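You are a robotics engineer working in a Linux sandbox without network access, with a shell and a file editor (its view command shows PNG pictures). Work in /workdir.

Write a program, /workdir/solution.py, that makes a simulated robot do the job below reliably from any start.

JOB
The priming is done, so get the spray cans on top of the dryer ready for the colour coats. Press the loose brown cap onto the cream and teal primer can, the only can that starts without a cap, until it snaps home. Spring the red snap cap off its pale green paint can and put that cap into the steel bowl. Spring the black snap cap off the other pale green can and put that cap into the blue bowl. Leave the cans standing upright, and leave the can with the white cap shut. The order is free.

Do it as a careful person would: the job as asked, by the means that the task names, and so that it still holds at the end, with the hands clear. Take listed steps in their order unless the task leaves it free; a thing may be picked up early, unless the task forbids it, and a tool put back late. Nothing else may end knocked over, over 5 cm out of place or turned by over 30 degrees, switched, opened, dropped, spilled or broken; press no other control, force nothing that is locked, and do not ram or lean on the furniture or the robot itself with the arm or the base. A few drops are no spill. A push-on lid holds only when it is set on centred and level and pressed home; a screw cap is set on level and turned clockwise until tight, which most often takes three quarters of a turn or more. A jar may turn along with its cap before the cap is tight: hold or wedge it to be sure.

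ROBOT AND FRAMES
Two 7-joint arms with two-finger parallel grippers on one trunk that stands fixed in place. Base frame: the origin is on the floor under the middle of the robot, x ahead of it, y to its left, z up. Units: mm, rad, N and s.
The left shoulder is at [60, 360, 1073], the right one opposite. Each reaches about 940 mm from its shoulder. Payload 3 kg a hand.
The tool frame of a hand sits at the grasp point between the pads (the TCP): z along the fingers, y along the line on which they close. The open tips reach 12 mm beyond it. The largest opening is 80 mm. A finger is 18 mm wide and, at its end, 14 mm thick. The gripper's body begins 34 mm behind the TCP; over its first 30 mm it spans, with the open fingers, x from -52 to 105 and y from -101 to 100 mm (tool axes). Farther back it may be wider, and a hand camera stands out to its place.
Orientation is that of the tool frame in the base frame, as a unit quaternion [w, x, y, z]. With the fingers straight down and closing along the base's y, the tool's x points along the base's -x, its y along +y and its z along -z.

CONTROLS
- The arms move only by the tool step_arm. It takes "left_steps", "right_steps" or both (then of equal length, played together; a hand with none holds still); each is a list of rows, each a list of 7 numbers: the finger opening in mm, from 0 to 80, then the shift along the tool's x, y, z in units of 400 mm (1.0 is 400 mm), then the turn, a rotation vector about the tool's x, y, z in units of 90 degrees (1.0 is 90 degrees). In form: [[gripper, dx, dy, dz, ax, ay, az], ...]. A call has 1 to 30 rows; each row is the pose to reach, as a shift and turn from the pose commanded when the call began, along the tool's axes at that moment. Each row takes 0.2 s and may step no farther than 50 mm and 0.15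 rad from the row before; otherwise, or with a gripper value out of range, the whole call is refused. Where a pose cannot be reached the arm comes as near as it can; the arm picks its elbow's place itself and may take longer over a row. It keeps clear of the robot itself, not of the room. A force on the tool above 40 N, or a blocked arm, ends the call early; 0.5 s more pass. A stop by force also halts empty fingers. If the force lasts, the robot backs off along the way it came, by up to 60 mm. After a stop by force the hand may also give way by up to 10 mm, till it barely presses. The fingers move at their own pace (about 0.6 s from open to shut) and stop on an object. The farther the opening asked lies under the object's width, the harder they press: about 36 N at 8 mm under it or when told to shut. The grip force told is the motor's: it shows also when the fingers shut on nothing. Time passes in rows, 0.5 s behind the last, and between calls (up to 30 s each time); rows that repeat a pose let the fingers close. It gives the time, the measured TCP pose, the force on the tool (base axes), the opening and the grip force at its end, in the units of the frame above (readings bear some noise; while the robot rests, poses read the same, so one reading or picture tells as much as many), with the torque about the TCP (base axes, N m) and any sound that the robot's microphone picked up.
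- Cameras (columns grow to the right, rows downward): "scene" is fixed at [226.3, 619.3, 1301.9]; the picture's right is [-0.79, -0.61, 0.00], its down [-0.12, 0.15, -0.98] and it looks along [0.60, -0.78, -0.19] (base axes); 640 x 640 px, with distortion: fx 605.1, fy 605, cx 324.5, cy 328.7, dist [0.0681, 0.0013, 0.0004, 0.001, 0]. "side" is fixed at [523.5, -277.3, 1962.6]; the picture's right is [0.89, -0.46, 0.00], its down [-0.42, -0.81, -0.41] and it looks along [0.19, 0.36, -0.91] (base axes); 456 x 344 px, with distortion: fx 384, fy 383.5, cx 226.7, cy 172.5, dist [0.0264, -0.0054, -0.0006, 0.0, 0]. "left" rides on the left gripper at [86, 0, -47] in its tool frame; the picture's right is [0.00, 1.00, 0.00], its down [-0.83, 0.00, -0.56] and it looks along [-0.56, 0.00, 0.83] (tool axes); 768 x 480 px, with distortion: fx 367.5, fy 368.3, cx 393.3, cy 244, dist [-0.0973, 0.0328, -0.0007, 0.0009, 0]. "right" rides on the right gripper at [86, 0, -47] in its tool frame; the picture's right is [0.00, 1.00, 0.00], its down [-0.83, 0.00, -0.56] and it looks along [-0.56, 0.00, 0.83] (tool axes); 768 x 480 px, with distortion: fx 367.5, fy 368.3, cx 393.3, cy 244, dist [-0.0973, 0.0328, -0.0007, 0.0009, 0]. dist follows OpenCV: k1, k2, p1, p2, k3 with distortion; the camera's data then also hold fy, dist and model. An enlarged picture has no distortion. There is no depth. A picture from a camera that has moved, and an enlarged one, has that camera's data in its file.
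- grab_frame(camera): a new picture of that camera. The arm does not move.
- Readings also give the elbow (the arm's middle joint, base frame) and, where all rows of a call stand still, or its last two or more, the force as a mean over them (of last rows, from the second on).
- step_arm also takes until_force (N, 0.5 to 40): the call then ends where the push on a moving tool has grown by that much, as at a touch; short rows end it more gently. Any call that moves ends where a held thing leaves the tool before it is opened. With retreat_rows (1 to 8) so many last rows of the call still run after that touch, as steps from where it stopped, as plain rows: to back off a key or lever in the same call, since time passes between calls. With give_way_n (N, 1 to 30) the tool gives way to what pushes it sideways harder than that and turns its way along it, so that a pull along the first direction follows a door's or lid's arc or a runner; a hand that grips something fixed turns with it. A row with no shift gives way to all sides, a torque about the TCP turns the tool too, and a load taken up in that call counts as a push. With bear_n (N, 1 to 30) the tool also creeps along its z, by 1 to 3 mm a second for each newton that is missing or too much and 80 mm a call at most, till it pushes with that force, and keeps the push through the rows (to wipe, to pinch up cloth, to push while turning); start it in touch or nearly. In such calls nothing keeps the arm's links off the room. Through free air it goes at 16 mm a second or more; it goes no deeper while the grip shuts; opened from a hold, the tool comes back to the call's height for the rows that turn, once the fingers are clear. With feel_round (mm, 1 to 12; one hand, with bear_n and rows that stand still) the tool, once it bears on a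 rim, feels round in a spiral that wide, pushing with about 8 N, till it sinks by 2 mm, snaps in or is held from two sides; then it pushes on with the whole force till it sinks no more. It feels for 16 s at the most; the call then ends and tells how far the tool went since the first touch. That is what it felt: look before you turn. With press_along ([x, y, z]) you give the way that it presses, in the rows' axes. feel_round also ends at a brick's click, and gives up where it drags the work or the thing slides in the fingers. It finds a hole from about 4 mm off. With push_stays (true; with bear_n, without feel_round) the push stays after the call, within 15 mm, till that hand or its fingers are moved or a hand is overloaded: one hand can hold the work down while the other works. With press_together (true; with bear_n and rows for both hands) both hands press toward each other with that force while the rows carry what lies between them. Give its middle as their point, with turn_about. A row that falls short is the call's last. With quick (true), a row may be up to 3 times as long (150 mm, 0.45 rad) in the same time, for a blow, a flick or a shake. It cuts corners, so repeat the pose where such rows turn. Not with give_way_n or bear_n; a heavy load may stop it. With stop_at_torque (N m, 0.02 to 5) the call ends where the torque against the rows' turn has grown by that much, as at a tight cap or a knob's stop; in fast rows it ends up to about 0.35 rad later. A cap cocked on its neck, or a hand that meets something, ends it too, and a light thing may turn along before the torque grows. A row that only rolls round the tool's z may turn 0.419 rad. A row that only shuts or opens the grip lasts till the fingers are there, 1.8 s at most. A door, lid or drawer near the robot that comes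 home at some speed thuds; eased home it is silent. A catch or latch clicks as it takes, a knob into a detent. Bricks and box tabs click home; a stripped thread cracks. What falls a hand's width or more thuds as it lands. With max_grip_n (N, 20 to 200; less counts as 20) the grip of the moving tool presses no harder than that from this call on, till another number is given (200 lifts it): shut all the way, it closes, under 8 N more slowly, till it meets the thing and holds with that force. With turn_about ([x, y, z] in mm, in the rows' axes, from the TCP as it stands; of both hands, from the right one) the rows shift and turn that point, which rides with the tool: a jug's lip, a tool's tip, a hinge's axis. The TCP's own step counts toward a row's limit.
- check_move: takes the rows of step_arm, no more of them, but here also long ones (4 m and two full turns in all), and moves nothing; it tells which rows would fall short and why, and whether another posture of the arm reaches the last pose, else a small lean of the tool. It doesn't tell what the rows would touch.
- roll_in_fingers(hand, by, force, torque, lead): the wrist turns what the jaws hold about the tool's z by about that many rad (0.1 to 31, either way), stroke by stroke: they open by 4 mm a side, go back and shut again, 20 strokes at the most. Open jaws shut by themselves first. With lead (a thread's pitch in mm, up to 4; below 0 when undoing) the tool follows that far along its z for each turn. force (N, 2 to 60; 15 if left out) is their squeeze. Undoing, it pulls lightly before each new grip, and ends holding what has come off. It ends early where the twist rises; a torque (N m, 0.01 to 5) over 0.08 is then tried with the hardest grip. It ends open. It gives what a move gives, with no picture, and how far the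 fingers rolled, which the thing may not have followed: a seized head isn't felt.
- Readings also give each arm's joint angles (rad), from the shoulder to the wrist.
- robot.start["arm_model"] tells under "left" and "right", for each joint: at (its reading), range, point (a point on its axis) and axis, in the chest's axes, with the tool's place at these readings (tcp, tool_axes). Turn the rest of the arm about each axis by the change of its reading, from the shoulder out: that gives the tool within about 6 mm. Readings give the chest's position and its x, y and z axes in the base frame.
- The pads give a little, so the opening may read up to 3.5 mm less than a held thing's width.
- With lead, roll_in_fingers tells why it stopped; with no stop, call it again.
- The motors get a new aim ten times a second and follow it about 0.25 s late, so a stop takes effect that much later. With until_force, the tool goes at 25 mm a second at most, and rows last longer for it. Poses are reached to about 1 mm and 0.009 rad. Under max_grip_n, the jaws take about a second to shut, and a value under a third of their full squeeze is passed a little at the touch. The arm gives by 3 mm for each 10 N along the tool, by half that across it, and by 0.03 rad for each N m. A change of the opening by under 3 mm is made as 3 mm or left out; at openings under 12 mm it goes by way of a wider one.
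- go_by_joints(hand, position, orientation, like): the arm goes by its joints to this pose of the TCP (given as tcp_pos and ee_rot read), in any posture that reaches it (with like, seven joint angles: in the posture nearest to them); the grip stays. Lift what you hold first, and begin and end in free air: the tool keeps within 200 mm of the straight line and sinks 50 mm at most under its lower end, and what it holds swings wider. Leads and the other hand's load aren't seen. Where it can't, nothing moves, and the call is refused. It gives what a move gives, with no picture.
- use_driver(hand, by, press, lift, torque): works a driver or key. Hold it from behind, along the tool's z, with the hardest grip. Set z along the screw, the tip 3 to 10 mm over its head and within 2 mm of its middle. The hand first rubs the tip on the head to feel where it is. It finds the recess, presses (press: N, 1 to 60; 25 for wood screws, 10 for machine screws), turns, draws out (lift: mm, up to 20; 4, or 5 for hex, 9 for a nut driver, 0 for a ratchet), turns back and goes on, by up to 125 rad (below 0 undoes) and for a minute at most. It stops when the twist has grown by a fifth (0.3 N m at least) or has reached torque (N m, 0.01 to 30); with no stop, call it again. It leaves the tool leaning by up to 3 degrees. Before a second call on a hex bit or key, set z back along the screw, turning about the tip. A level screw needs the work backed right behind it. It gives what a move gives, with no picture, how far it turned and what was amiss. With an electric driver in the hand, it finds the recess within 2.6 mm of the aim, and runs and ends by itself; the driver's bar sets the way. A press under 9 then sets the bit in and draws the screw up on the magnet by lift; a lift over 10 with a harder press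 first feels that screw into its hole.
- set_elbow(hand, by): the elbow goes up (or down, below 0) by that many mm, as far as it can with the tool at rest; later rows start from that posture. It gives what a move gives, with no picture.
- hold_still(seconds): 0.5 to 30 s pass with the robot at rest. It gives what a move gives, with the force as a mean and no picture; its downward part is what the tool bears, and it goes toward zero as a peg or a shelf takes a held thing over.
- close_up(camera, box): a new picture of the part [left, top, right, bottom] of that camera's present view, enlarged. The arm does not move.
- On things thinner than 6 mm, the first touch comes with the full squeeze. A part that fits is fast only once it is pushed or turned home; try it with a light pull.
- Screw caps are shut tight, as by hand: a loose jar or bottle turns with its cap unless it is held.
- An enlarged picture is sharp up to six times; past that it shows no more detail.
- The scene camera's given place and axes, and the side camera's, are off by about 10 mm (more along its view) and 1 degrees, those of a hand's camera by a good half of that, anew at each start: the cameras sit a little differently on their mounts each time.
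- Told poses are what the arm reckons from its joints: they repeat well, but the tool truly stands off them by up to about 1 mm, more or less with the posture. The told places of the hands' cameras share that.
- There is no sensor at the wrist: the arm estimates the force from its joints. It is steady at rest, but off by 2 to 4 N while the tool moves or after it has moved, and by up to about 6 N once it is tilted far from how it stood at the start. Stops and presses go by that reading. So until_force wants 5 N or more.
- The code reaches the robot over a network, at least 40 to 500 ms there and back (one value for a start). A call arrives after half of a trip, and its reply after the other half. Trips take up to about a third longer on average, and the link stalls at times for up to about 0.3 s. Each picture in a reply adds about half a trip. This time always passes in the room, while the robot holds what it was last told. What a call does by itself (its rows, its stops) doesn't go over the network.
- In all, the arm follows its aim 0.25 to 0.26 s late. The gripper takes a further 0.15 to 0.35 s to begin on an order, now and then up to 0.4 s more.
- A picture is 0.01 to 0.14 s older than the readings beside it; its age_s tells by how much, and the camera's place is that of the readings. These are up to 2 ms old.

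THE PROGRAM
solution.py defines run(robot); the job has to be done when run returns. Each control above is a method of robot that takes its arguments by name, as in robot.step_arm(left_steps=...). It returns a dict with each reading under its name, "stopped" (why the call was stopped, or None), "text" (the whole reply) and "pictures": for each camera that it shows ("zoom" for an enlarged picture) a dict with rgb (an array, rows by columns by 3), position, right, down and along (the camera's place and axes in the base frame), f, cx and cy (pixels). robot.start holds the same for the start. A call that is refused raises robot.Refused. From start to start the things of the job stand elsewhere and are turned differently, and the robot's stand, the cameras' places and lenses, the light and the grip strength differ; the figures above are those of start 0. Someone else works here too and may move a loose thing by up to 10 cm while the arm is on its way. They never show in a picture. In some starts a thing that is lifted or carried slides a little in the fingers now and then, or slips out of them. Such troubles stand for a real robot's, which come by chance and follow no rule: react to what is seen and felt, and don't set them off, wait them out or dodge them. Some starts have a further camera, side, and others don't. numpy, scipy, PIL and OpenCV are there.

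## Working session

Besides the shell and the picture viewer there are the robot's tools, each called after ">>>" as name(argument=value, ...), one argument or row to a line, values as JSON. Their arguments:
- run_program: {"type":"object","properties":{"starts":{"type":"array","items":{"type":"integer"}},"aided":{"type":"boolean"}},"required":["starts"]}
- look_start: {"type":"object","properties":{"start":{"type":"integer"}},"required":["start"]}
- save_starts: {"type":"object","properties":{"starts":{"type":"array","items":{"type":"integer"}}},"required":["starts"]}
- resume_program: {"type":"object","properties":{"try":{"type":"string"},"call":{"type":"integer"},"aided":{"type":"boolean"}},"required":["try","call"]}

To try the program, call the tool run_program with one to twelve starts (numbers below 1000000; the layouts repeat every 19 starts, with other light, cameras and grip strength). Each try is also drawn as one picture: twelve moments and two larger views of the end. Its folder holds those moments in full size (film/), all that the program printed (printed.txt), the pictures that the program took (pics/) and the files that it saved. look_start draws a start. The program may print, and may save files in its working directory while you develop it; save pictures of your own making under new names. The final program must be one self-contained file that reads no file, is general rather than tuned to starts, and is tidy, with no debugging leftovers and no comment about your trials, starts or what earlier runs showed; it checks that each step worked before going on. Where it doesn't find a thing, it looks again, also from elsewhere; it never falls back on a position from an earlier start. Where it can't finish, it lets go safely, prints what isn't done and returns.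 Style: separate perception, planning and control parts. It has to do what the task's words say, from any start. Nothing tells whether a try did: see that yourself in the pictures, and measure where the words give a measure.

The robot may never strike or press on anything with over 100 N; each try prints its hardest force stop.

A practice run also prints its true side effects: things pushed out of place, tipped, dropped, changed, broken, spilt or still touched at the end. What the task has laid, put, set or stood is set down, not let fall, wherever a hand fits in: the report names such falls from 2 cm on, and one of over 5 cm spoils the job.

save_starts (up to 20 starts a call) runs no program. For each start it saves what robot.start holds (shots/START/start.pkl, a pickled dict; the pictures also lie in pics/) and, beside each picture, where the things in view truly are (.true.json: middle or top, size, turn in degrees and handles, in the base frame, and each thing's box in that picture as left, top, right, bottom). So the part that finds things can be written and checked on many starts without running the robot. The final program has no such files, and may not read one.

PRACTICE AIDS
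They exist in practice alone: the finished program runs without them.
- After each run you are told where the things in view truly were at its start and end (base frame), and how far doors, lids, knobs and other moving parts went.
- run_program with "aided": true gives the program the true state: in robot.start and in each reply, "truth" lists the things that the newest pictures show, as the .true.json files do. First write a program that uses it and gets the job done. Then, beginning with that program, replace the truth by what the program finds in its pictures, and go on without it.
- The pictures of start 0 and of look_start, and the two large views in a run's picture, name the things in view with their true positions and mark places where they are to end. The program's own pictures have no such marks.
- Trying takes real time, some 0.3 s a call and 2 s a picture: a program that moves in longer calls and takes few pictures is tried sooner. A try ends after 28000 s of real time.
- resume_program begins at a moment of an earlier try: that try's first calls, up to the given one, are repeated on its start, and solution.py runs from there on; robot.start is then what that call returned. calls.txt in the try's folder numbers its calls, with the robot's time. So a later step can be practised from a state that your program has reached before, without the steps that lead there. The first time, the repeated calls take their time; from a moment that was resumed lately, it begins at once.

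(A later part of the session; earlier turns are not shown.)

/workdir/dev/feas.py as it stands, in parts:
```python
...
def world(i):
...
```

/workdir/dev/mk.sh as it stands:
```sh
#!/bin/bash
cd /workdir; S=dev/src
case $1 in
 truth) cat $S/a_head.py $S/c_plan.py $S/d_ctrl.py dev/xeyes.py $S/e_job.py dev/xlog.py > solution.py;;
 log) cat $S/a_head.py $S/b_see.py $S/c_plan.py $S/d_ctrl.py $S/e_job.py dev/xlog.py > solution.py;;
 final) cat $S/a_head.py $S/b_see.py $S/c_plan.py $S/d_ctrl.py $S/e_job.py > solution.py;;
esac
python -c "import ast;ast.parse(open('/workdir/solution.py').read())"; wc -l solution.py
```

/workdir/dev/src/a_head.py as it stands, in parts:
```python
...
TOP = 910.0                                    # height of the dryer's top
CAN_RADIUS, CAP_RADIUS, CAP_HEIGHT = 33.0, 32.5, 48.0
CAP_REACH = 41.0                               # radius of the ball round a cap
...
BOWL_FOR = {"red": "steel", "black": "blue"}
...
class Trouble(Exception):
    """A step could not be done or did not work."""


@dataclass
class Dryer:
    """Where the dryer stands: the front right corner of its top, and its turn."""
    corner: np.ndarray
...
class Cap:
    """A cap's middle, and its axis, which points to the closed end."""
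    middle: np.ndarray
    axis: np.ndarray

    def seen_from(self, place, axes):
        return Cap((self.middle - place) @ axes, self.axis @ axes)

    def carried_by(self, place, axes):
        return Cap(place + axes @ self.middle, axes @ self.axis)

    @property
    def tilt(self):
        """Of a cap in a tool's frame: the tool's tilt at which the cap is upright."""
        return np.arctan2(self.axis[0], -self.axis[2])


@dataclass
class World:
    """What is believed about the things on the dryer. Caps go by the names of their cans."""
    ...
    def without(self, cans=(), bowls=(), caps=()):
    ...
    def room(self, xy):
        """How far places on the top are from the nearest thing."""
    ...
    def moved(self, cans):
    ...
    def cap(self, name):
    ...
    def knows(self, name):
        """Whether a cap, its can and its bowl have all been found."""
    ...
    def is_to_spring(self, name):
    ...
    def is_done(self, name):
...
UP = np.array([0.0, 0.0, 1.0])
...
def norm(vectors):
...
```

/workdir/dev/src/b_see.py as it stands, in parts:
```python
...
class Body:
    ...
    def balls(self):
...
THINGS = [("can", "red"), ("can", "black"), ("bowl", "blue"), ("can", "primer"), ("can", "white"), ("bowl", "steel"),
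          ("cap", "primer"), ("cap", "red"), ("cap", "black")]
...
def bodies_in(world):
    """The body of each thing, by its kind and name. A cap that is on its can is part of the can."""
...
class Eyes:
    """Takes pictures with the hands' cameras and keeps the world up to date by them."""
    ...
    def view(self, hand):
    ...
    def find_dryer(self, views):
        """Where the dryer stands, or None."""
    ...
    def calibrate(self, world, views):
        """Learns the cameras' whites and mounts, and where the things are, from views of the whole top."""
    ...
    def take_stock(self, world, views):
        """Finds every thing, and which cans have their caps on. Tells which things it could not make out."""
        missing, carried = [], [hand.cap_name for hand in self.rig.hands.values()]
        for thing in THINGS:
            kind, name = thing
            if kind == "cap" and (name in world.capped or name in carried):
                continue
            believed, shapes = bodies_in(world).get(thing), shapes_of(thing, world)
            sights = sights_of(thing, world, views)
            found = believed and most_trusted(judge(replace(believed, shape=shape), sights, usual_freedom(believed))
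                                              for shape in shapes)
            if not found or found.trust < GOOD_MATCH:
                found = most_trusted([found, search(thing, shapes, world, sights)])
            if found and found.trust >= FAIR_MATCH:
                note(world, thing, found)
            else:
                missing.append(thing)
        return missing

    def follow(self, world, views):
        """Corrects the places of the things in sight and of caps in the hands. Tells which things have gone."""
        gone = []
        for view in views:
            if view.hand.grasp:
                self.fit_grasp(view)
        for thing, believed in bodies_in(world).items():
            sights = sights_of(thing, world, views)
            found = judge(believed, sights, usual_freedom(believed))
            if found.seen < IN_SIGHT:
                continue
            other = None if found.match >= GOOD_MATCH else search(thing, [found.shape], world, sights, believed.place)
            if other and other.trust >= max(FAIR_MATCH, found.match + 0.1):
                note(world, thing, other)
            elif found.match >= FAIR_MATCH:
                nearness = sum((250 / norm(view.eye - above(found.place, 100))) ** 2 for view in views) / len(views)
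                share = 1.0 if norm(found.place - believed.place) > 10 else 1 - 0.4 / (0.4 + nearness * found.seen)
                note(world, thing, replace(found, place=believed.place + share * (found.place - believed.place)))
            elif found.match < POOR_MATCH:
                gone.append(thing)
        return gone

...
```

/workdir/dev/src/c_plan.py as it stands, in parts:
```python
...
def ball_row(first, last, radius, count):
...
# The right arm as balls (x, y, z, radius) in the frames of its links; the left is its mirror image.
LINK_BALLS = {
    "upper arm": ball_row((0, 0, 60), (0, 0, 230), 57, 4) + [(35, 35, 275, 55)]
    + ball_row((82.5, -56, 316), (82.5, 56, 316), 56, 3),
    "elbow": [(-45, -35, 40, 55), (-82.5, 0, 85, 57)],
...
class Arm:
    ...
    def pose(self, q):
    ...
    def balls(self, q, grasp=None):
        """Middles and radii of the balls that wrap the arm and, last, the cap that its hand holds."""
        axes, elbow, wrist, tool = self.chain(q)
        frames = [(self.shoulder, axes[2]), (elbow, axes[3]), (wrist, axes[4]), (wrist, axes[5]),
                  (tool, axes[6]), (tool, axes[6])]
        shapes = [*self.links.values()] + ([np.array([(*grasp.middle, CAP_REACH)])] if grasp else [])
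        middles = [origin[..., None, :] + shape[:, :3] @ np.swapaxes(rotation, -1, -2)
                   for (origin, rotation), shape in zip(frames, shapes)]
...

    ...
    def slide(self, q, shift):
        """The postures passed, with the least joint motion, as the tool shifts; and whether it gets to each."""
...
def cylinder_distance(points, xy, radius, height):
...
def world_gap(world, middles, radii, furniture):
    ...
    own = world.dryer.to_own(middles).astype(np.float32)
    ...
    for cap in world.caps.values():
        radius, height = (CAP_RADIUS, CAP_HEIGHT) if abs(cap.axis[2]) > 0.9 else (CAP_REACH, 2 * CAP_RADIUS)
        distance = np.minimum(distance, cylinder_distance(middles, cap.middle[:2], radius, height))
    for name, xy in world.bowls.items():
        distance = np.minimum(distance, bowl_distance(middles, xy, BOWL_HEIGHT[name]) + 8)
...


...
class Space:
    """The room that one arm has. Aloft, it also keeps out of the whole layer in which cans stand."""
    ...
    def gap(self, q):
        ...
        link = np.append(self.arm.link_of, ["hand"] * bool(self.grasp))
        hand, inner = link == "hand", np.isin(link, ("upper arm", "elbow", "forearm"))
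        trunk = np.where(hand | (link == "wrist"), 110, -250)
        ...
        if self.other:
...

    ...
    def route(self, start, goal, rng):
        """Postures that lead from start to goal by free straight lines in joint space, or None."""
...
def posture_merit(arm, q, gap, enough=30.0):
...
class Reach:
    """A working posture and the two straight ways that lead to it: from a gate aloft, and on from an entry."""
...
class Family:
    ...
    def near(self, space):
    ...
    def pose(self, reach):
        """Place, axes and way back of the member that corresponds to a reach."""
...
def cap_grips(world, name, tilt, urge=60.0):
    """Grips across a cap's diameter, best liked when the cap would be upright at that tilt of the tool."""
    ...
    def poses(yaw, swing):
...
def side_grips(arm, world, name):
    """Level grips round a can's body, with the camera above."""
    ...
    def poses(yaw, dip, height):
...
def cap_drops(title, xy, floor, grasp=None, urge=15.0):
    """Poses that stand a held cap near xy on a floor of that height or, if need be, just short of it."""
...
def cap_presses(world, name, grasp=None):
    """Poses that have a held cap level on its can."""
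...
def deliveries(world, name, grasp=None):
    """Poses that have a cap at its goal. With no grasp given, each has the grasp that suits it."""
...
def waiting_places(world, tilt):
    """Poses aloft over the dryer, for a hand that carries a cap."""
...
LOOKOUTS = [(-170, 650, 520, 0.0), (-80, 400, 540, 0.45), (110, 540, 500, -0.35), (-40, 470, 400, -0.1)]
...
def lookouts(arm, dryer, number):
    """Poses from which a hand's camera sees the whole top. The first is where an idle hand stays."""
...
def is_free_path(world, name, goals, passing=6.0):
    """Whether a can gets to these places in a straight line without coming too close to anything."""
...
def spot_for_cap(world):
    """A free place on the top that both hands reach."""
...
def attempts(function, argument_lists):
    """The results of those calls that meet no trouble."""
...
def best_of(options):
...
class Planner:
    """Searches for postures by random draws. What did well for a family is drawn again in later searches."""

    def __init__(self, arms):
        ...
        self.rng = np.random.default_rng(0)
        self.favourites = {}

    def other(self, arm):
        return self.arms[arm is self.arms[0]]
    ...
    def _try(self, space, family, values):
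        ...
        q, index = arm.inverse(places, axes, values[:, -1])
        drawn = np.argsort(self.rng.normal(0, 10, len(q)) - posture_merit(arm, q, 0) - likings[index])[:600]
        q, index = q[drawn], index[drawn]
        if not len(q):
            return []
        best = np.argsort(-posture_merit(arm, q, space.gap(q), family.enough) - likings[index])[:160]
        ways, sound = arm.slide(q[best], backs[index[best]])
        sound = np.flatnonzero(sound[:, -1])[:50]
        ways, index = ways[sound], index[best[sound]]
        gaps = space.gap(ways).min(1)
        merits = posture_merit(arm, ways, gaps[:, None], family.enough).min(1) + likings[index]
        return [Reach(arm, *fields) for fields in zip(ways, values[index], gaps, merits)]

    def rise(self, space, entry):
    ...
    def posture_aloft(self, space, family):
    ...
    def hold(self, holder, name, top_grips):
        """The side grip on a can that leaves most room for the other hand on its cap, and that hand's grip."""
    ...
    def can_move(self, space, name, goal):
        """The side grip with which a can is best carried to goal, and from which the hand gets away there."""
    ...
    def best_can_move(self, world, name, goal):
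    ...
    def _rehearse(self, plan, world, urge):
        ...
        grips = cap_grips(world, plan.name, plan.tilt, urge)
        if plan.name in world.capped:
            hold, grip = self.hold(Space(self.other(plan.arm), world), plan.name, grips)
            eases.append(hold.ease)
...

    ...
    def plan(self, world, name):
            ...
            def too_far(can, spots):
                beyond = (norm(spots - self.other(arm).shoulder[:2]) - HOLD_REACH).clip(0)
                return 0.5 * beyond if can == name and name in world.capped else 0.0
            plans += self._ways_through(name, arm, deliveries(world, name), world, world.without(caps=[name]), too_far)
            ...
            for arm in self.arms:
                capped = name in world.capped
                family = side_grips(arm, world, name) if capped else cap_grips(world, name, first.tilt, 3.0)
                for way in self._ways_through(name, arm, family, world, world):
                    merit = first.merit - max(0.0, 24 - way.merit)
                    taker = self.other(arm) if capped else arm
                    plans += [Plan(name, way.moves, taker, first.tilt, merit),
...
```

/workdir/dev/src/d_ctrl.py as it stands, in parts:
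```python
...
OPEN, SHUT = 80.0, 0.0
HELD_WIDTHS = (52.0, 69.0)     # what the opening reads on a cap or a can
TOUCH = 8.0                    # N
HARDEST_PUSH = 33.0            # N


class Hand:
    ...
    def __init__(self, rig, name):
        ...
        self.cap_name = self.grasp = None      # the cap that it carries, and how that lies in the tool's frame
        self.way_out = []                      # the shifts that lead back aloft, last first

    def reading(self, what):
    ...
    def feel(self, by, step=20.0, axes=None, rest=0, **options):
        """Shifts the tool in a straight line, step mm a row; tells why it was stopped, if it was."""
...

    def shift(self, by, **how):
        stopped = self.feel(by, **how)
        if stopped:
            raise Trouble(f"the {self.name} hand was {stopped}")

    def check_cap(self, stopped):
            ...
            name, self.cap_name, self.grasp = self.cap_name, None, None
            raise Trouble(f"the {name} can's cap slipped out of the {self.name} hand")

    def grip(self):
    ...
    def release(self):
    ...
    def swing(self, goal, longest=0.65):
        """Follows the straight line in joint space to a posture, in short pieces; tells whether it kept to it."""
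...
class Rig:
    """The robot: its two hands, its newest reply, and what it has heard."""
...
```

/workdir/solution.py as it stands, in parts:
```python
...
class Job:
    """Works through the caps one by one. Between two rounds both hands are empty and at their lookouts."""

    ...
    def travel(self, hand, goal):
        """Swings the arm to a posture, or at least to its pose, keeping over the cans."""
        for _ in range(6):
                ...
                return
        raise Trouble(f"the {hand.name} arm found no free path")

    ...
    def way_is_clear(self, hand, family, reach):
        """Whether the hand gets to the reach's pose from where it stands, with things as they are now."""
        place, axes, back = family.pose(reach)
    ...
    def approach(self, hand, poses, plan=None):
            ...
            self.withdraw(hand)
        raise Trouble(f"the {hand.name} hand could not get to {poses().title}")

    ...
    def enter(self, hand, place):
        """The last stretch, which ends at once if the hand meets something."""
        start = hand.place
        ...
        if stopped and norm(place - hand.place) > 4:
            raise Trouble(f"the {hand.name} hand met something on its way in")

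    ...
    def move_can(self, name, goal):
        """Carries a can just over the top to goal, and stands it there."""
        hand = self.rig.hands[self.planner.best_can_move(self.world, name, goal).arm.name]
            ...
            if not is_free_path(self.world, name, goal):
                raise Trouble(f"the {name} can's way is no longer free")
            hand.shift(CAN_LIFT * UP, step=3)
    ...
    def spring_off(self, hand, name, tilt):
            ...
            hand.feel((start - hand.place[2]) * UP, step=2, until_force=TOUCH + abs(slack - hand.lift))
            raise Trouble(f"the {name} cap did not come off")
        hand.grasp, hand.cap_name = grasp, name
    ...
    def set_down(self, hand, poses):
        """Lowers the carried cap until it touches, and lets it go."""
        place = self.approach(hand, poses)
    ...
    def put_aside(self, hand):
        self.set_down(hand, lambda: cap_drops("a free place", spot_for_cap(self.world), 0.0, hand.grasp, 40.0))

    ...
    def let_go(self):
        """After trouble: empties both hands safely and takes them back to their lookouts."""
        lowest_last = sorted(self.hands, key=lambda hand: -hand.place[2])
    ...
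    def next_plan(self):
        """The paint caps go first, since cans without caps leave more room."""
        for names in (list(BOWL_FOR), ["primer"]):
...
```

```bash
cd /workdir && python - <<'E'
p='dev/src/c_plan.py'; s=open(p).read()
s=s.replace('''LINK_BALLS = {
    "upper arm"''','''LINK_BALLS = {
    "shoulder": ball_row((0, -75, 0), (0, 75, 0), 62, 3) + ball_row((0, 0, -90), (0, 0, -190), 70, 2),
    "upper arm"''')
s=s.replace('''        frames = [(self.shoulder, axes[2]), (elbow, axes[3]), (wrist, axes[4]), (wrist, axes[5]),
                  (tool, axes[6]), (tool, axes[6])]''','''        frames = [(self.shoulder, axes[0]), (self.shoulder, axes[2]), (elbow, axes[3]), (wrist, axes[4]),
                  (wrist, axes[5]), (tool, axes[6]), (tool, axes[6])]''')
s=s.replace('np.isin(link, ("upper arm", "elbow", "forearm"))','np.isin(link, ("shoulder", "upper arm", "elbow", "forearm"))')
s=s.replace('''        radius, height = (CAP_RADIUS, CAP_HEIGHT) if abs(cap.axis[2]) > 0.9 else (CAP_REACH, 2 * CAP_RADIUS)
        distance = np.minimum(distance, cylinder_distance(middles, cap.middle[:2], radius, height))
''','''        radius, half = (CAP_RADIUS, CAP_HEIGHT / 2) if abs(cap.axis[2]) > 0.98 else (CAP_REACH, CAP_RADIUS)
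        distance = np.minimum(distance, cylinder_distance(middles, cap.middle[:2], radius, cap.middle[2] - TOP + half))
''')
s=s.replace('''    """Searches for postures by random draws. What did well for a family is drawn again in later searches."""''','''    """Searches for postures by random draws. What did well for a family is drawn again in later searches,
    and postures near one with which an arm got stuck are shunned."""''')
s=s.replace('''        self.favourites = {}
''','''        self.favourites = {}
        self.shunned = []
''')
s=s.replace('''        drawn = np.argsort(self.rng.normal(0, 10, len(q)) - posture_merit(arm, q, 0) - likings[index])[:600]
        q, index = q[drawn], index[drawn]
        if not len(q):
            return []
        best = np.argsort(-posture_merit(arm, q, space.gap(q), family.enough) - likings[index])[:160]
        ways, sound = arm.slide(q[best], backs[index[best]])
        sound = np.flatnonzero(sound[:, -1])[:50]
        ways, index = ways[sound], index[best[sound]]
        gaps = space.gap(ways).min(1)
        merits = posture_merit(arm, ways, gaps[:, None], family.enough).min(1) + likings[index]
        return [Reach(arm, *fields) for fields in zip(ways, values[index], gaps, merits)]
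''','''        likings = likings[index] - sum(40 * (1 - norm(q - bad.posture) / 1.5).clip(0)
                                       for bad in self.shunned if bad.arm is arm)
        drawn = np.argsort(self.rng.normal(0, 10, len(q)) - posture_merit(arm, q, 0) - likings)[:600]
        if not len(drawn):
            return []
        best = drawn[np.argsort(-posture_merit(arm, q[drawn], space.gap(q[drawn]), family.enough) - likings[drawn])[:160]]
        ways, sound = arm.slide(q[best], backs[index[best]])
        sound = np.flatnonzero(sound[:, -1])[:50]
        ways, best = ways[sound], best[sound]
        gaps = space.gap(ways).min(1)
        merits = posture_merit(arm, ways, gaps[:, None], family.enough).min(1) + likings[best]
        return [Reach(arm, *fields) for fields in zip(ways, values[index[best]], gaps, merits)]
''')
s=s.replace('''        if plan.name in world.capped:
            hold, grip''','''        if world.is_to_spring(plan.name):
            hold, grip''').replace("if can == name and name in world.capped else 0.0","if can == name and world.is_to_spring(name) else 0.0")
s=s.replace('''                capped = name in world.capped
                family = side_grips(arm, world, name) if capped else''','''                holds = world.is_to_spring(name)
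                family = side_grips(arm, world, name) if holds else''').replace("taker = self.other(arm) if capped else arm","taker = self.other(arm) if holds else arm")
open(p,'w').write(s)

p='dev/src/d_ctrl.py'; s=open(p).read()
s=s.replace("HELD_WIDTHS = (52.0, 69.0)     # what the opening reads on a cap or a can","HELD_WIDTHS = (42.0, 70.0)     # what the opening reads on a can or a cap, which gives")
s=s.replace("        self.way_out = []                      # the shifts that lead back aloft, last first","        self.way_out = []                      # while it is down among the things: the gate and the entry")
s=s.replace('''    @property
    def holds(self):
        return self.opening == SHUT and HELD_WIDTHS[0] < self.reading("gripper_width") < HELD_WIDTHS[1]
''','''    @property
    def width(self):
        return self.reading("gripper_width")

    @property
    def holds(self):
        return self.opening == SHUT and HELD_WIDTHS[0] < self.width < HELD_WIDTHS[1]
''')
s=s.replace('''    def shift(self, by, **how):
        stopped = self.feel(by, **how)
        if stopped:
            raise Trouble(f"the {self.name} hand was {stopped}")
''','''    def move_to(self, place, **how):
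        stopped = self.feel(place - self.place, **how)
        if stopped or norm(place - self.place) > 8:
            raise Trouble(f"the {self.name} hand was {stopped or 'stopped short'}")
''')
open(p,'w').write(s)
E
cat > dev/src/e_job.py <<'E'
# ======================================================================================
# The job
# ======================================================================================

CAN_LIFT = 8.0                 # a can is carried this high
STRAYED = 42.0                 # a can that was moved farther than this is put back
ROUNDS = 14
STEPS = {"red": "the red cap is not in the steel bowl", "black": "the black cap is not in the blue bowl",
         "primer": "the brown cap is not snapped onto the primer can"}


class Job:
    """Works through the caps one by one. Between two rounds both hands are empty and at their lookouts."""

    def __init__(self, robot):
        self.rig = Rig(robot)
        self.hands = list(self.rig.hands.values())
        self.planner = Planner([hand.arm for hand in self.hands])
        self.eyes = Eyes(self.rig)
        self.world = None
        self.homes = {}                        # where the cans stood that have been moved aside

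    # ---- moving about ----

    def space(self, hand):
        return Space(hand.arm, self.world, self.rig.other(hand).balls(), hand.grasp)

    def travel(self, hand, goal):
        """Swings the arm to a posture, or at least to its pose, keeping over the cans."""
        for _ in range(0 if hand.way_out else 6):
            path = replace(self.space(hand), aloft=True).route(hand.posture, goal, self.planner.rng)
            if path is None:
                break
            if all(hand.swing(posture) for posture in path) or norm(hand.place - hand.arm.pose(goal)[0]) < 4:
                return
        raise Trouble(f"the {hand.name} arm found no free path")

    def go_to_lookout(self, hand, number=0):
        family = lookouts(hand.arm, self.world.dryer, number)
        self.travel(hand, self.planner.posture_aloft(self.space(hand), family))

    def way_is_clear(self, hand, family, reach):
        """Whether the hand gets to the reach's pose from where it stands, with things as they are now."""
        place, axes, back = family.pose(reach)
        planned_place, planned_axes = hand.arm.pose(reach.posture)
        if norm(place - planned_place) > 20 or Rotation.from_matrix(axes.T @ planned_axes).magnitude() > 0.12:
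            return False
        space = self.space(hand)
        down, gets_down = hand.arm.slide(hand.posture, place + back - hand.place)
        onward, gets_on = hand.arm.slide(down[-1], -back)
        return (gets_down[-1] and gets_on[-1] and space.gap(down).min() >= 0
                and family.near(space).gap(onward).min() >= min(reach.gap, 14) - 5)

    def approach(self, hand, poses, plan=None):
        """Brings a hand to the entry of one of the poses() and returns that pose's place. It looks on the way,
        and plans anew if things have moved."""
        sought = set()
        for _ in range(6):
            reach = plan() if plan else self.planner.reach(self.space(hand), poses())
            try:
                self.travel(hand, reach.gate)
                gone = self.look(*self.hands) - sought
                for _ in range(4):
                    if gone or not self.way_is_clear(hand, poses(), reach):
                        break
                    place, axes, back = poses().pose(reach)
                    arrived = hand.way_out and norm(place + back - hand.place) < 4
                    hand.way_out = hand.way_out or [hand.place]
                    hand.move_to(place + back, step=14, axes=axes, rest=1)
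                    if arrived:
                        hand.way_out.append(hand.place)
                        return place
                    gone = self.look(hand) - sought
            except Slip:
                raise
            except Trouble:
                self.planner.shunned.append(reach)
                raise
            self.withdraw(hand)
            if gone & self.survey([hand] * bool(gone), gone):
                raise Trouble("a thing has gone from its place")
            sought |= gone
        raise Trouble(f"the {hand.name} hand could not get to {poses().title}")

    def enter(self, hand, place):
        """The last stretch, which ends at once if the hand meets something."""
        hand.feel(place - hand.place, step=5, until_force=TOUCH)
        if norm(place - hand.place) > 5:
            raise Trouble(f"the {hand.name} hand met something on its way in")

    def back_off(self, hand):
        if len(hand.way_out) > 1:
            hand.move_to(hand.way_out[-1], step=10)
            hand.way_out.pop()

    def withdraw(self, hand):
        self.back_off(hand)
        if hand.way_out:
            rise = self.planner.rise(self.space(hand), hand.posture)
            hand.move_to(hand.way_out[0] if rise is None else hand.arm.pose(rise[-1])[0], step=14)
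            hand.way_out.pop()

    # ---- looking ----

    def look(self, *hands):
        return self.eyes.follow(self.world, [self.eyes.view(hand) for hand in hands])

    def views_from(self, hands, numbers):
        views = []
        for hand in hands:
            for number in numbers:
                for _ in attempts(self.go_to_lookout, [(hand, number)]):
                    views.append(self.eyes.view(hand))
            self.go_to_lookout(hand)
        return views

    def survey(self, hands, wanted=frozenset(THINGS)):
        """Looks at the whole top, and from more lookouts while something is not made out. Tells what is missing."""
        views, missing = [], set()
        for number in range(len(LOOKOUTS) if hands else 0):
            views += self.views_from(hands, [number])
            missing = self.eyes.take_stock(self.world, views)
            if not missing & wanted:
                break
        return missing

    def get_ready(self):
        """Finds the dryer, if need be from higher up, and then calibrates the cameras on the things on it."""
        views = []
        for _ in range(3):
            views += [self.eyes.view(hand) for hand in self.hands]
            dryer = self.eyes.find_dryer(views)
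            if dryer:
                break
            for hand in self.hands:
                hand.move_to(hand.place + [-40, 0, 30])
        else:
            raise Trouble("the dryer was not found")
        self.world = World(dryer)
        for hand in sorted(self.hands, key=lambda hand: -hand.place[2]):
            self.go_to_lookout(hand)
        self.eyes.calibrate(self.world, self.views_from(self.hands, range(len(LOOKOUTS))))

    # ---- handling things ----

    def grip_can(self, hand, name, plan):
        self.enter(hand, self.approach(hand, lambda: side_grips(hand.arm, self.world, name), plan))
        hand.grip()
        across = hand.axes[:2, 1]
        self.world.cans[name] = self.world.cans[name] + across * (across @ (hand.place[:2] - self.world.cans[name]))

    def move_can(self, name, goal):
        """Carries a can just over the top to goal, and stands it there."""
        hand = self.rig.hands[self.planner.best_can_move(self.world, name, goal).arm.name]
        self.grip_can(hand, name, lambda: self.planner.can_move(self.space(hand), name, goal))
        stood, start = self.world.cans[name], hand.place
        if not is_free_path(self.world, name, goal):
            raise Trouble(f"the {name} can's way is no longer free")
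        self.homes.setdefault(name, stood)
        try:
            hand.move_to(start + CAN_LIFT * UP, step=3)
            hand.move_to(start + [*(goal - stood), CAN_LIFT], step=6, rest=1)
        finally:
            hand.feel((start[2] - 1 - hand.place[2]) * UP, step=2, rest=1, until_force=TOUCH)
            self.world.cans[name] = stood + (hand.place - start)[:2]
            hand.way_out[-1] += hand.place - start
        hand.release()
        self.withdraw(hand)
        self.go_to_lookout(hand)

    def grip_cap(self, hand, name, tilt):
        """Shuts the fingers on a cap, and tells how it lies between them."""
        self.enter(hand, self.approach(hand, lambda: cap_grips(self.world, name, tilt)))
        grasp = self.world.cap(name).seen_from(hand.place, hand.axes)
        hand.grip()
        return Cap(grasp.middle * [1, 0, 1], grasp.axis)

    def take(self, hand, name, grasp):
        hand.cap_name, hand.grasp = name, grasp
        self.world = self.world.without(caps=[name])
        self.withdraw(hand)

    def pull_free(self, hand, name):
        """Pulls a gripped cap straight up until it pops or shows itself to be loose."""
        start, slack = hand.place[2], hand.lift
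        self.world.fast.discard(name)
        self.rig.heard = ""
        for _ in range(16):
            stopped = hand.feel(4 * UP, step=1.5)
            pull = slack - hand.lift
            if hand.holds and ("pop" in self.rig.heard or hand.place[2] > start + 20 and pull < 6):
                return
            if stopped or pull > HARDEST_PUSH or not hand.holds or not self.rig.other(hand).holds:
                break
        hand.feel((start - hand.place[2]) * UP, step=2, until_force=TOUCH + abs(slack - hand.lift))
        raise Trouble(f"the {name} cap did not come off")

    def spring_off(self, hand, name, tilt):
        """One hand holds the can down while the other pulls its cap off."""
        holder = self.rig.other(hand)
        self.grip_can(holder, name,
                      lambda: self.planner.hold(self.space(holder), name, cap_grips(self.world, name, tilt))[0])
        grasp = self.grip_cap(hand, name, tilt)
        self.pull_free(hand, name)
        self.take(hand, name, grasp)
        holder.release()
        self.back_off(holder)
        aside = replace(self.space(hand), other=holder.arm.balls(holder.arm.slide(holder.posture, 200 * UP)[0][-1]))
        self.travel(hand, self.planner.posture_aloft(aside, waiting_places(self.world, grasp.tilt)))
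        self.withdraw(holder)
        self.go_to_lookout(holder)

    def set_down(self, hand, poses):
        """Lowers the carried cap until it touches, and lets it go."""
        place = self.approach(hand, poses)
        self.enter(hand, place + 10 * UP)
        hand.feel(place - 4 * UP - hand.place, step=1.5, until_force=6.0)
        self.world.caps[hand.cap_name] = hand.grasp.carried_by(hand.place, hand.axes)
        hand.release()
        self.withdraw(hand)

    def put_aside(self, hand):
        self.set_down(hand, lambda: cap_drops("a free place", spot_for_cap(self.world), 0.0, hand.grasp, 40.0))

    def push_home(self, hand, name):
        """Presses a gripped cap down, a little harder each time, until it snaps; then takes the load off."""
        slack = hand.lift
        for _ in range(16):
            if "snap" in self.rig.heard or hand.lift - slack > HARDEST_PUSH or hand.feel(-3 * UP, step=1.5):
                break
        hand.feel(max(0.0, 0.25 * (hand.lift - slack)) * UP, step=3)
        if "snap" in self.rig.heard:
            self.world.capped.add(name)
            self.world.fast.add(name)
            hand.release()
        self.withdraw(hand)

    def press_on(self, hand):
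        """Sets the carried cap on its can and presses it home. If it does not snap, it is aimed afresh."""
        name = hand.cap_name
        for _ in range(3):
            place = self.approach(hand, lambda: cap_presses(self.world, name, hand.grasp))
            self.rig.heard = ""
            self.enter(hand, place + 8 * UP)
            self.push_home(hand, name)
            if name in self.world.fast:
                return
        raise Trouble(f"the {name} can's cap did not snap home")

    def carry_out(self, plan):
        for name, goal in plan.moves.items():
            self.move_can(name, goal)
        hand, name = self.rig.hands[plan.arm.name], plan.name
        if self.world.is_to_spring(name):
            self.spring_off(hand, name, plan.tilt)
        else:
            self.take(hand, name, self.grip_cap(hand, name, plan.tilt))
        if not plan.to_goal:
            self.put_aside(hand)
        elif name in BOWL_FOR:
            self.set_down(hand, lambda: deliveries(self.world, name, hand.grasp))
        else:
            self.press_on(hand)
        self.go_to_lookout(hand)

    def let_go(self):
        """After trouble: empties both hands safely and takes them back to their lookouts."""
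        lowest_last = sorted(self.hands, key=lambda hand: -hand.place[2])
        for step in (self.open_unless_carrying, self.withdraw, self.empty_hand, self.go_to_lookout):
            list(attempts(step, [(hand,) for hand in lowest_last * 2]))

    def open_unless_carrying(self, hand):
        if hand.opening == SHUT and not hand.grasp:
            hand.release()

    def empty_hand(self, hand):
        if hand.grasp:
            self.go_to_lookout(self.rig.other(hand))
            self.put_aside(hand)
        self.open_unless_carrying(hand)
        self.withdraw(hand)

    # ---- the whole ----

    def undone(self):
        return [name for name in STEPS if self.world is None or not self.world.is_done(name)]

    def strayed(self):
        return [name for name, home in self.homes.items() if norm(self.world.cans[name] - home) > STRAYED]

    def next_plan(self):
        """The paint caps go first, since cans without caps leave more room."""
        for names in (BOWL_FOR, ["primer"]):
            names = [name for name in names if name in self.undone() and self.world.knows(name)]
            plan = best_of(attempts(self.planner.plan, [(self.world, name) for name in names]))
            if plan:
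                return plan
        return None

    def work(self):
        self.get_ready()
        fruitless = 0
        for _ in range(ROUNDS):
            try:
                self.survey(self.hands)
                plan = self.next_plan()
                fruitless += plan is None
                if plan:
                    self.carry_out(plan)
                elif not self.strayed() and (not self.undone() or fruitless > 2):
                    return
                for name in self.strayed()[::-1] if plan is None or plan.to_goal else []:
                    self.move_can(name, self.homes[name])
            except Trouble as trouble:
                print(f"Trouble: {trouble}.")
                self.let_go()

    def report(self):
        left = [STEPS[name] for name in self.undone()] + [f"the {name} can is out of place" for name in self.strayed()]
        print(f"Not done: {'; '.join(left)}." if left else "The job is done.")


def run(robot):
    job = Job(robot)
    try:
        job.work()
    except Trouble as trouble:
        print(f"Trouble: {trouble}.")
    job.report()
E
python - <<'E'
p='/workdir/dev/src/a_head.py'; s=open(p).read()
s=s.replace('''    """A step could not be done or did not work."""
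''','''    """A step could not be done or did not work."""


class Slip(Trouble):
    """A cap has left the hand."""
''')
open(p,'w').write(s)
p='/workdir/dev/src/d_ctrl.py'; s=open(p).read()
s=s.replace('''raise Trouble(f"the {name} can's cap slipped''','''raise Slip(f"the {name} can's cap slipped''')
open(p,'w').write(s)
p='/workdir/dev/src/b_see.py'; s=open(p).read()
s=s.replace("missing, carried = [], [","missing, carried = set(), [").replace("missing.append(thing)","missing.add(thing)").replace("gone = []","gone = set()").replace("gone.append(thing)","gone.add(thing)")
open(p,'w').write(s)
E
grep -n "snap" runs/013_start3/log.txt | cut -c1-200; n=$(grep -n "snap" runs/013_start3/log.txt | cut -d: -f1); sed -n "$((n-7)),$((n+4))p" runs/013_start3/log.txt | cut -c1-130
```

```text
207:207 336.3 step_arm left [804.3, 170.4, 1096.5] F [-1.1, 1.1, 15.2] w 60.9 31.2  ['heard: snap'] 
200 327.3 step_arm left [803.9, 170.8, 1161.4] F [0.4, 0.8, -1.4] w 60.9 30.2   
201 330.3 step_arm left [804.9, 171.1, 1103.8] F [-1.7, 0.8, -0.1] w 60.9 31.1   
202 331.3 step_arm left [804.8, 170.9, 1101.4] F [-2.3, 0.8, -0.1] w 60.9 31.3   
203 332.2 step_arm left [804.7, 171.1, 1098.2] F [-1.1, 0.4, -0.3] w 60.9 30.9   
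204 333.2 step_arm left [804.5, 171.1, 1097.9] F [-1.0, 0.6, 3.8] w 60.9 31.0   
205 334.1 step_arm left [804.3, 171.0, 1097.7] F [-0.8, 0.8, 8.0] w 60.9 30.6   
206 335.1 step_arm left [804.2, 170.8, 1097.6] F [-1.0, 0.9, 12.3] w 60.9 31.0   
207 336.3 step_arm left [804.3, 170.4, 1096.5] F [-1.1, 1.1, 15.2] w 60.9 31.2  ['heard: snap'] 
208 337.4 step_arm left [804.6, 170.7, 1096.5] F [-1.4, 0.6, 2.5] w 60.9 31.1   
209 339.4 step_arm left [804.3, 170.7, 1094.7] F [-1.0, 0.0, -1.0] w 80.0 0.0   
210 341.3 step_arm left [804.5, 170.6, 1160.0] F [-0.1, -0.6, -2.7] w 80.0 0.0   
211 342.6 step_arm left [777.2, 177.0, 1180.9] F [0.0, 0.2, -1.4] w 80.0 0.0   
```

```bash
cd /workdir && python - <<'E'
p='/workdir/dev/src/e_job.py'; s=open(p).read()
s=s.replace("if gone & self.survey([hand] * bool(gone), gone):","if gone and gone & self.survey([hand], gone):").replace("range(len(LOOKOUTS) if hands else 0)","range(len(LOOKOUTS))")
s=s.replace('''        family = lookouts(hand.arm, self.world.dryer, number)
        self.travel(hand, self.planner.posture_aloft(self.space(hand), family))
''','''        if hand.lookout != number:
            family = lookouts(hand.arm, self.world.dryer, number)
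            self.travel(hand, self.planner.posture_aloft(self.space(hand), family))
            hand.lookout = number
''').replace('''keeping over the cans."""
''','''keeping over the cans."""
        hand.lookout = None
''')
a=s.index('    def push_home'); b=s.index('    def carry_out')
s=s[:a]+'''    def push_home(self, hand):
        """Presses a gripped cap down, a little harder each time, until it snaps; then takes the load off."""
        slack = hand.lift
        for _ in range(16):
            if "snap" in self.rig.heard or hand.lift - slack > HARDEST_PUSH or hand.feel(-3 * UP, step=1.5):
                break
        hand.feel(max(0.0, ARM_GIVE * (hand.lift - slack)) * UP, step=3)

    def press_on(self, hand):
        """Sets the carried cap on its can and presses it home. If it does not snap, it is aimed afresh."""
        name = hand.cap_name
        for _ in range(3):
            place = self.approach(hand, lambda: cap_presses(self.world, name, hand.grasp))
            self.rig.heard = ""
            try:
                self.enter(hand, place + 8 * UP)
                self.push_home(hand)
            finally:
                if "snap" in self.rig.heard:
                    self.world.capped.add(name)
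                    self.world.fast.add(name)
                    hand.release()
            self.withdraw(hand)
            if name in self.world.fast:
                return
        raise Trouble(f"the {name} can's cap did not snap home")

'''+s[b:]
open(p,'w').write(s)
p='/workdir/dev/src/d_ctrl.py'; s=open(p).read()
s=s.replace("HARDEST_PUSH = 33.0            # N\n","HARDEST_PUSH = 33.0            # N\nARM_GIVE = 0.3                 # mm for each N\n")
s=s.replace("the gate and the entry\n","the gate and the entry\n        self.lookout = None                    # the number of the lookout at which it stands\n")
open(p,'w').write(s)
E
cat > dev/xlog.py <<'E'


import pickle,time,traceback
np.set_printoptions(precision=1,suppress=True,linewidth=200)
_log=open('log.txt','w'); _shots=[]; _truth={}
_TN={'primer':'primer can','red':'red paint can','black':'black paint can','steel':'dog food bowl','blue':'dog water bowl','white':'seal conditioner can'}
def _wrap(cls,name,fmt):
    f=getattr(cls,name)
    def g(self,*a,**k):
        try: m=fmt(self,*a); print(' ',name,m,flush=True); print('#',name,m,file=_log)
        except Exception as e: print(' ',name,'?',e)
        return f(self,*a,**k)
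    setattr(cls,name,g)
_t=lambda j:round(j.rig.reply['t'])
_wrap(Job,'carry_out',lambda j,p:f"{_t(j)} {p.name} {p.arm.name} {p.tilt:.2f} m{p.merit:.0f}"+('' if p.to_goal else ' ASIDE'))
_wrap(Job,'move_can',lambda j,n,g:f"{_t(j)} {n} {np.round(g-j.world.cans[n])}")
def _watch(name):
    f=getattr(Eyes,name)
    def g(self,W,views):
        before=bodies_in(W); gr={h.name:h.grasp for h in self.rig.hands.values()}; r=f(self,W,views); n=_logged.n; now=bodies_in(W)
        if r: print('   ',n,name,'misses',r)
        for k,b in now.items():
            if k in before and norm(b.place-before[k].place)>(12 if k[0]!='cap' or k[1]=='primer' else 25): print('   ',n,'JUMP',k,before[k].place,b.place)
            t=_truth.get(_TN[k[1]]+(' cap' if k[0]=='cap' else ''))
            if t and t[0]>n-5 and norm(b.place[:2]-t[1]['centre'][:2])>(6 if k[1] not in BOWL_FOR or k[0]!='cap' else 15): print('   ',n,'OFF',k,b.place,t[1]['centre'])
        for h in self.rig.hands.values():
            if h.grasp and (norm(h.grasp.middle-gr[h.name].middle)>4 or abs(h.grasp.tilt-gr[h.name].tilt)>.05): print('   ',n,'SLID',h.cap_name,h.grasp.middle-gr[h.name].middle,round(h.grasp.tilt-gr[h.name].tilt,2))
        print('#',name,r,{k[1]+k[0][2]:b.place.round(1).tolist()[:2+(k[0]=='cap')] for k,b in now.items()},[(h.grasp.middle,round(h.grasp.tilt,2)) for h in self.rig.hands.values() if h.grasp],file=_log)
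        _shots[-1]['world']=pickle.loads(pickle.dumps((W.dryer.corner,W.dryer.yaw,W.cans,W.bowls,{k:(c.middle,c.axis) for k,c in W.caps.items()},W.capped,W.fast))); _shots[-1]['cal']={h:(c.mount.copy(),c.white) for h,c in self.cameras.items()}
        return r
    setattr(Eyes,name,g)
_watch('follow'); _watch('take_stock')
_call=Rig.call
def _logged(self,control,**a):
    try: r=_call(self,control,**a)
    except Trouble as e:
        print('   REFUSED',control,str(e)[:150]); raise
    h=a.get('hand') or a.get('camera') or ('left' if 'left_steps' in a else 'right'); q=self.reply
    _logged.n+=1
    if control=='grab_frame':
        _truth.update({t['name']:(_logged.n,t) for t in r.get('truth') or []})
        _shots.append(dict(cam=h,picture={k:v for k,v in r['pictures'][h].items() if k!='rgb'},n=_logged.n,reply={k:v for k,v in q.items() if k not in('pictures','truth','text')},truth=r.get('truth'),grasp={n:(x.cap_name,x.grasp and (x.grasp.middle,x.grasp.axis)) for n,x in self.hands.items()}))
    dev=abs(np.array(q[h+'_joint angles'])-a['like']).max() if 'like' in a else 0
    extra=[l for l in r['text'].split('\n') if l.startswith(('heard','stopped')) or 'out of reach' in l]
    if [e for e in extra if not e.startswith(('heard: pop','heard: snap')) and 'grew' not in e]: print('   ',_logged.n,h,[e[:90] for e in extra])
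    if control!='hold_still': print(_logged.n,q['t'],control,h,q[h+'_tcp_pos'],'F',q[h+'_contact_force'],'w',q[h+'_gripper_width'],q[h+'_gripper_force'],f'DEV{dev:.2f}' if dev>.3 else '',extra or '',[(t['name'],t['centre'],t['tilt']) for t in r.get('truth') or [] if ' can' in t['name'] and 'seal' not in t['name']] if control=='grab_frame' else '',file=_log,flush=True)
    return r
_logged.n=0; Rig.call=_logged
_run=run
def run(robot):
    try: _run(robot)
    finally: pickle.dump(_shots,open('shots.pkl','wb')); _log.close(); print('cpu',round(time.process_time()))
E
dev/mk.sh log; OMP_NUM_THREADS=1 python dev/tplan.py "[1,5]" 2>&1 | tail; grep -h "stopped" runs/013_start*/log.txt | sed 's/.*\[.stopped/stopped/' | sed 's/[0-9.]\+/N/g' | sort | uniq -c | sort -rn | head -5
```

```text
1956 solution.py
== layout 1
   red right tilt 0.19 merit 25 hold 42 pull 31 tilt 0.19 drop 26 tilt 0.20 room 1.07
   black left tilt 0.56 merit 10 hold 19 pull 22 tilt 0.55 drop 16 tilt 0.58 room 0.30
   primer left tilt -0.01 merit 23 pull 14 tilt 0.00 drop 51 tilt 0.00 room 0.85
   time 19.2
== layout 5
   red right tilt -0.69 merit -3 hold 38 pull 20 tilt -0.68 drop 14 tilt -0.57 room 0.31 short 6
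   black right tilt -0.23 merit 0 [move red [-12.  48.] right gap 52 m 28] hold 22 pull 15arm tilt -0.06 drop 22 tilt -0.36 room 0.31
   primer left tilt 0.25 merit 30 pull 22 tilt 0.25 drop 32 tilt 0.25 room 0.89
   time 94.1
      6 stopped in row N (right hand): the force on the tool changed by as much as was asked; the commanded pose now lies on the row's line, as far along as the tool got"] 
      1 stopped in row N (left hand): the held thing left the tool; the commanded pose is now the measured one'] 
      1 stopped in row N (left hand): the force on the tool changed by as much as was asked; the commanded pose now lies on the row's line, as far along as the tool got"] 
```

```bash
cd /workdir && cat dev/mk.sh && cat dev/xlog.py && wc -l dev/src/*.py
```

```text
#!/bin/bash
cd /workdir; S=dev/src
case $1 in
 truth) cat $S/a_head.py $S/c_plan.py $S/d_ctrl.py dev/xeyes.py $S/e_job.py dev/xlog.py > solution.py;;
 log) cat $S/a_head.py $S/b_see.py $S/c_plan.py $S/d_ctrl.py $S/e_job.py dev/xlog.py > solution.py;;
 final) cat $S/a_head.py $S/b_see.py $S/c_plan.py $S/d_ctrl.py $S/e_job.py > solution.py;;
esac
python -c "import ast;ast.parse(open('/workdir/solution.py').read())"; wc -l solution.py


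import pickle,time,traceback
np.set_printoptions(precision=1,suppress=True,linewidth=200)
_log=open('log.txt','w'); _shots=[]; _truth={}
_TN={'primer':'primer can','red':'red paint can','black':'black paint can','steel':'dog food bowl','blue':'dog water bowl','white':'seal conditioner can'}
def _wrap(cls,name,fmt):
    f=getattr(cls,name)
    def g(self,*a,**k):
        try: m=fmt(self,*a); print(' ',name,m,flush=True); print('#',name,m,file=_log)
        except Exception as e: print(' ',name,'?',e)
        return f(self,*a,**k)
    setattr(cls,name,g)
_t=lambda j:round(j.rig.reply['t'])
_wrap(Job,'carry_out',lambda j,p:f"{_t(j)} {p.name} {p.arm.name} {p.tilt:.2f} m{p.merit:.0f}"+('' if p.to_goal else ' ASIDE'))
_wrap(Job,'move_can',lambda j,n,g:f"{_t(j)} {n} {np.round(g-j.world.cans[n])}")
def _watch(name):
    f=getattr(Eyes,name)
    def g(self,W,views):
        before=bodies_in(W); gr={h.name:h.grasp for h in self.rig.hands.values()}; r=f(self,W,views); n=_logged.n; now=bodies_in(W)
        if r: print('   ',n,name,'misses',r)
        for k,b in now.items():
            if k in before and norm(b.place-before[k].place)>(12 if k[0]!='cap' or k[1]=='primer' else 25): print('   ',n,'JUMP',k,before[k].place,b.place)
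            t=_truth.get(_TN[k[1]]+(' cap' if k[0]=='cap' else ''))
            if t and t[0]>n-5 and norm(b.place[:2]-t[1]['centre'][:2])>(6 if k[1] not in BOWL_FOR or k[0]!='cap' else 15): print('   ',n,'OFF',k,b.place,t[1]['centre'])
        for h in self.rig.hands.values():
            if h.grasp and (norm(h.grasp.middle-gr[h.name].middle)>4 or abs(h.grasp.tilt-gr[h.name].tilt)>.05): print('   ',n,'SLID',h.cap_name,h.grasp.middle-gr[h.name].middle,round(h.grasp.tilt-gr[h.name].tilt,2))
        print('#',name,r,{k[1]+k[0][2]:b.place.round(1).tolist()[:2+(k[0]=='cap')] for k,b in now.items()},[(h.grasp.middle,round(h.grasp.tilt,2)) for h in self.rig.hands.values() if h.grasp],file=_log)
        _shots[-1]['world']=pickle.loads(pickle.dumps((W.dryer.corner,W.dryer.yaw,W.cans,W.bowls,{k:(c.middle,c.axis) for k,c in W.caps.items()},W.capped,W.fast))); _shots[-1]['cal']={h:(c.mount.copy(),c.white) for h,c in self.cameras.items()}
        return r
    setattr(Eyes,name,g)
_watch('follow'); _watch('take_stock')
_call=Rig.call
def _logged(self,control,**a):
    try: r=_call(self,control,**a)
    except Trouble as e:
        print('   REFUSED',control,str(e)[:150]); raise
    h=a.get('hand') or a.get('camera') or ('left' if 'left_steps' in a else 'right'); q=self.reply
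    _logged.n+=1
    if control=='grab_frame':
        _truth.update({t['name']:(_logged.n,t) for t in r.get('truth') or []})
        _shots.append(dict(cam=h,picture={k:v for k,v in r['pictures'][h].items() if k!='rgb'},n=_logged.n,reply={k:v for k,v in q.items() if k not in('pictures','truth','text')},truth=r.get('truth'),grasp={n:(x.cap_name,x.grasp and (x.grasp.middle,x.grasp.axis)) for n,x in self.hands.items()}))
    dev=abs(np.array(q[h+'_joint angles'])-a['like']).max() if 'like' in a else 0
    extra=[l for l in r['text'].split('\n') if l.startswith(('heard','stopped')) or 'out of reach' in l]
    if [e for e in extra if not e.startswith(('heard: pop','heard: snap')) and 'grew' not in e]: print('   ',_logged.n,h,[e[:90] for e in extra])
    if control!='hold_still': print(_logged.n,q['t'],control,h,q[h+'_tcp_pos'],'F',q[h+'_contact_force'],'w',q[h+'_gripper_width'],q[h+'_gripper_force'],f'DEV{dev:.2f}' if dev>.3 else '',extra or '',[(t['name'],t['centre'],t['tilt']) for t in r.get('truth') or [] if ' can' in t['name'] and 'seal' not in t['name']] if control=='grab_frame' else '',file=_log,flush=True)
    return r
_logged.n=0; Rig.call=_logged
_run=run
def run(robot):
    try: _run(robot)
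    finally: pickle.dump(_shots,open('shots.pkl','wb')); _log.close(); print('cpu',round(time.process_time()))
  181 dev/src/a_head.py
  586 dev/src/b_see.py
  676 dev/src/c_plan.py
  127 dev/src/d_ctrl.py
  334 dev/src/e_job.py
 1904 total
```

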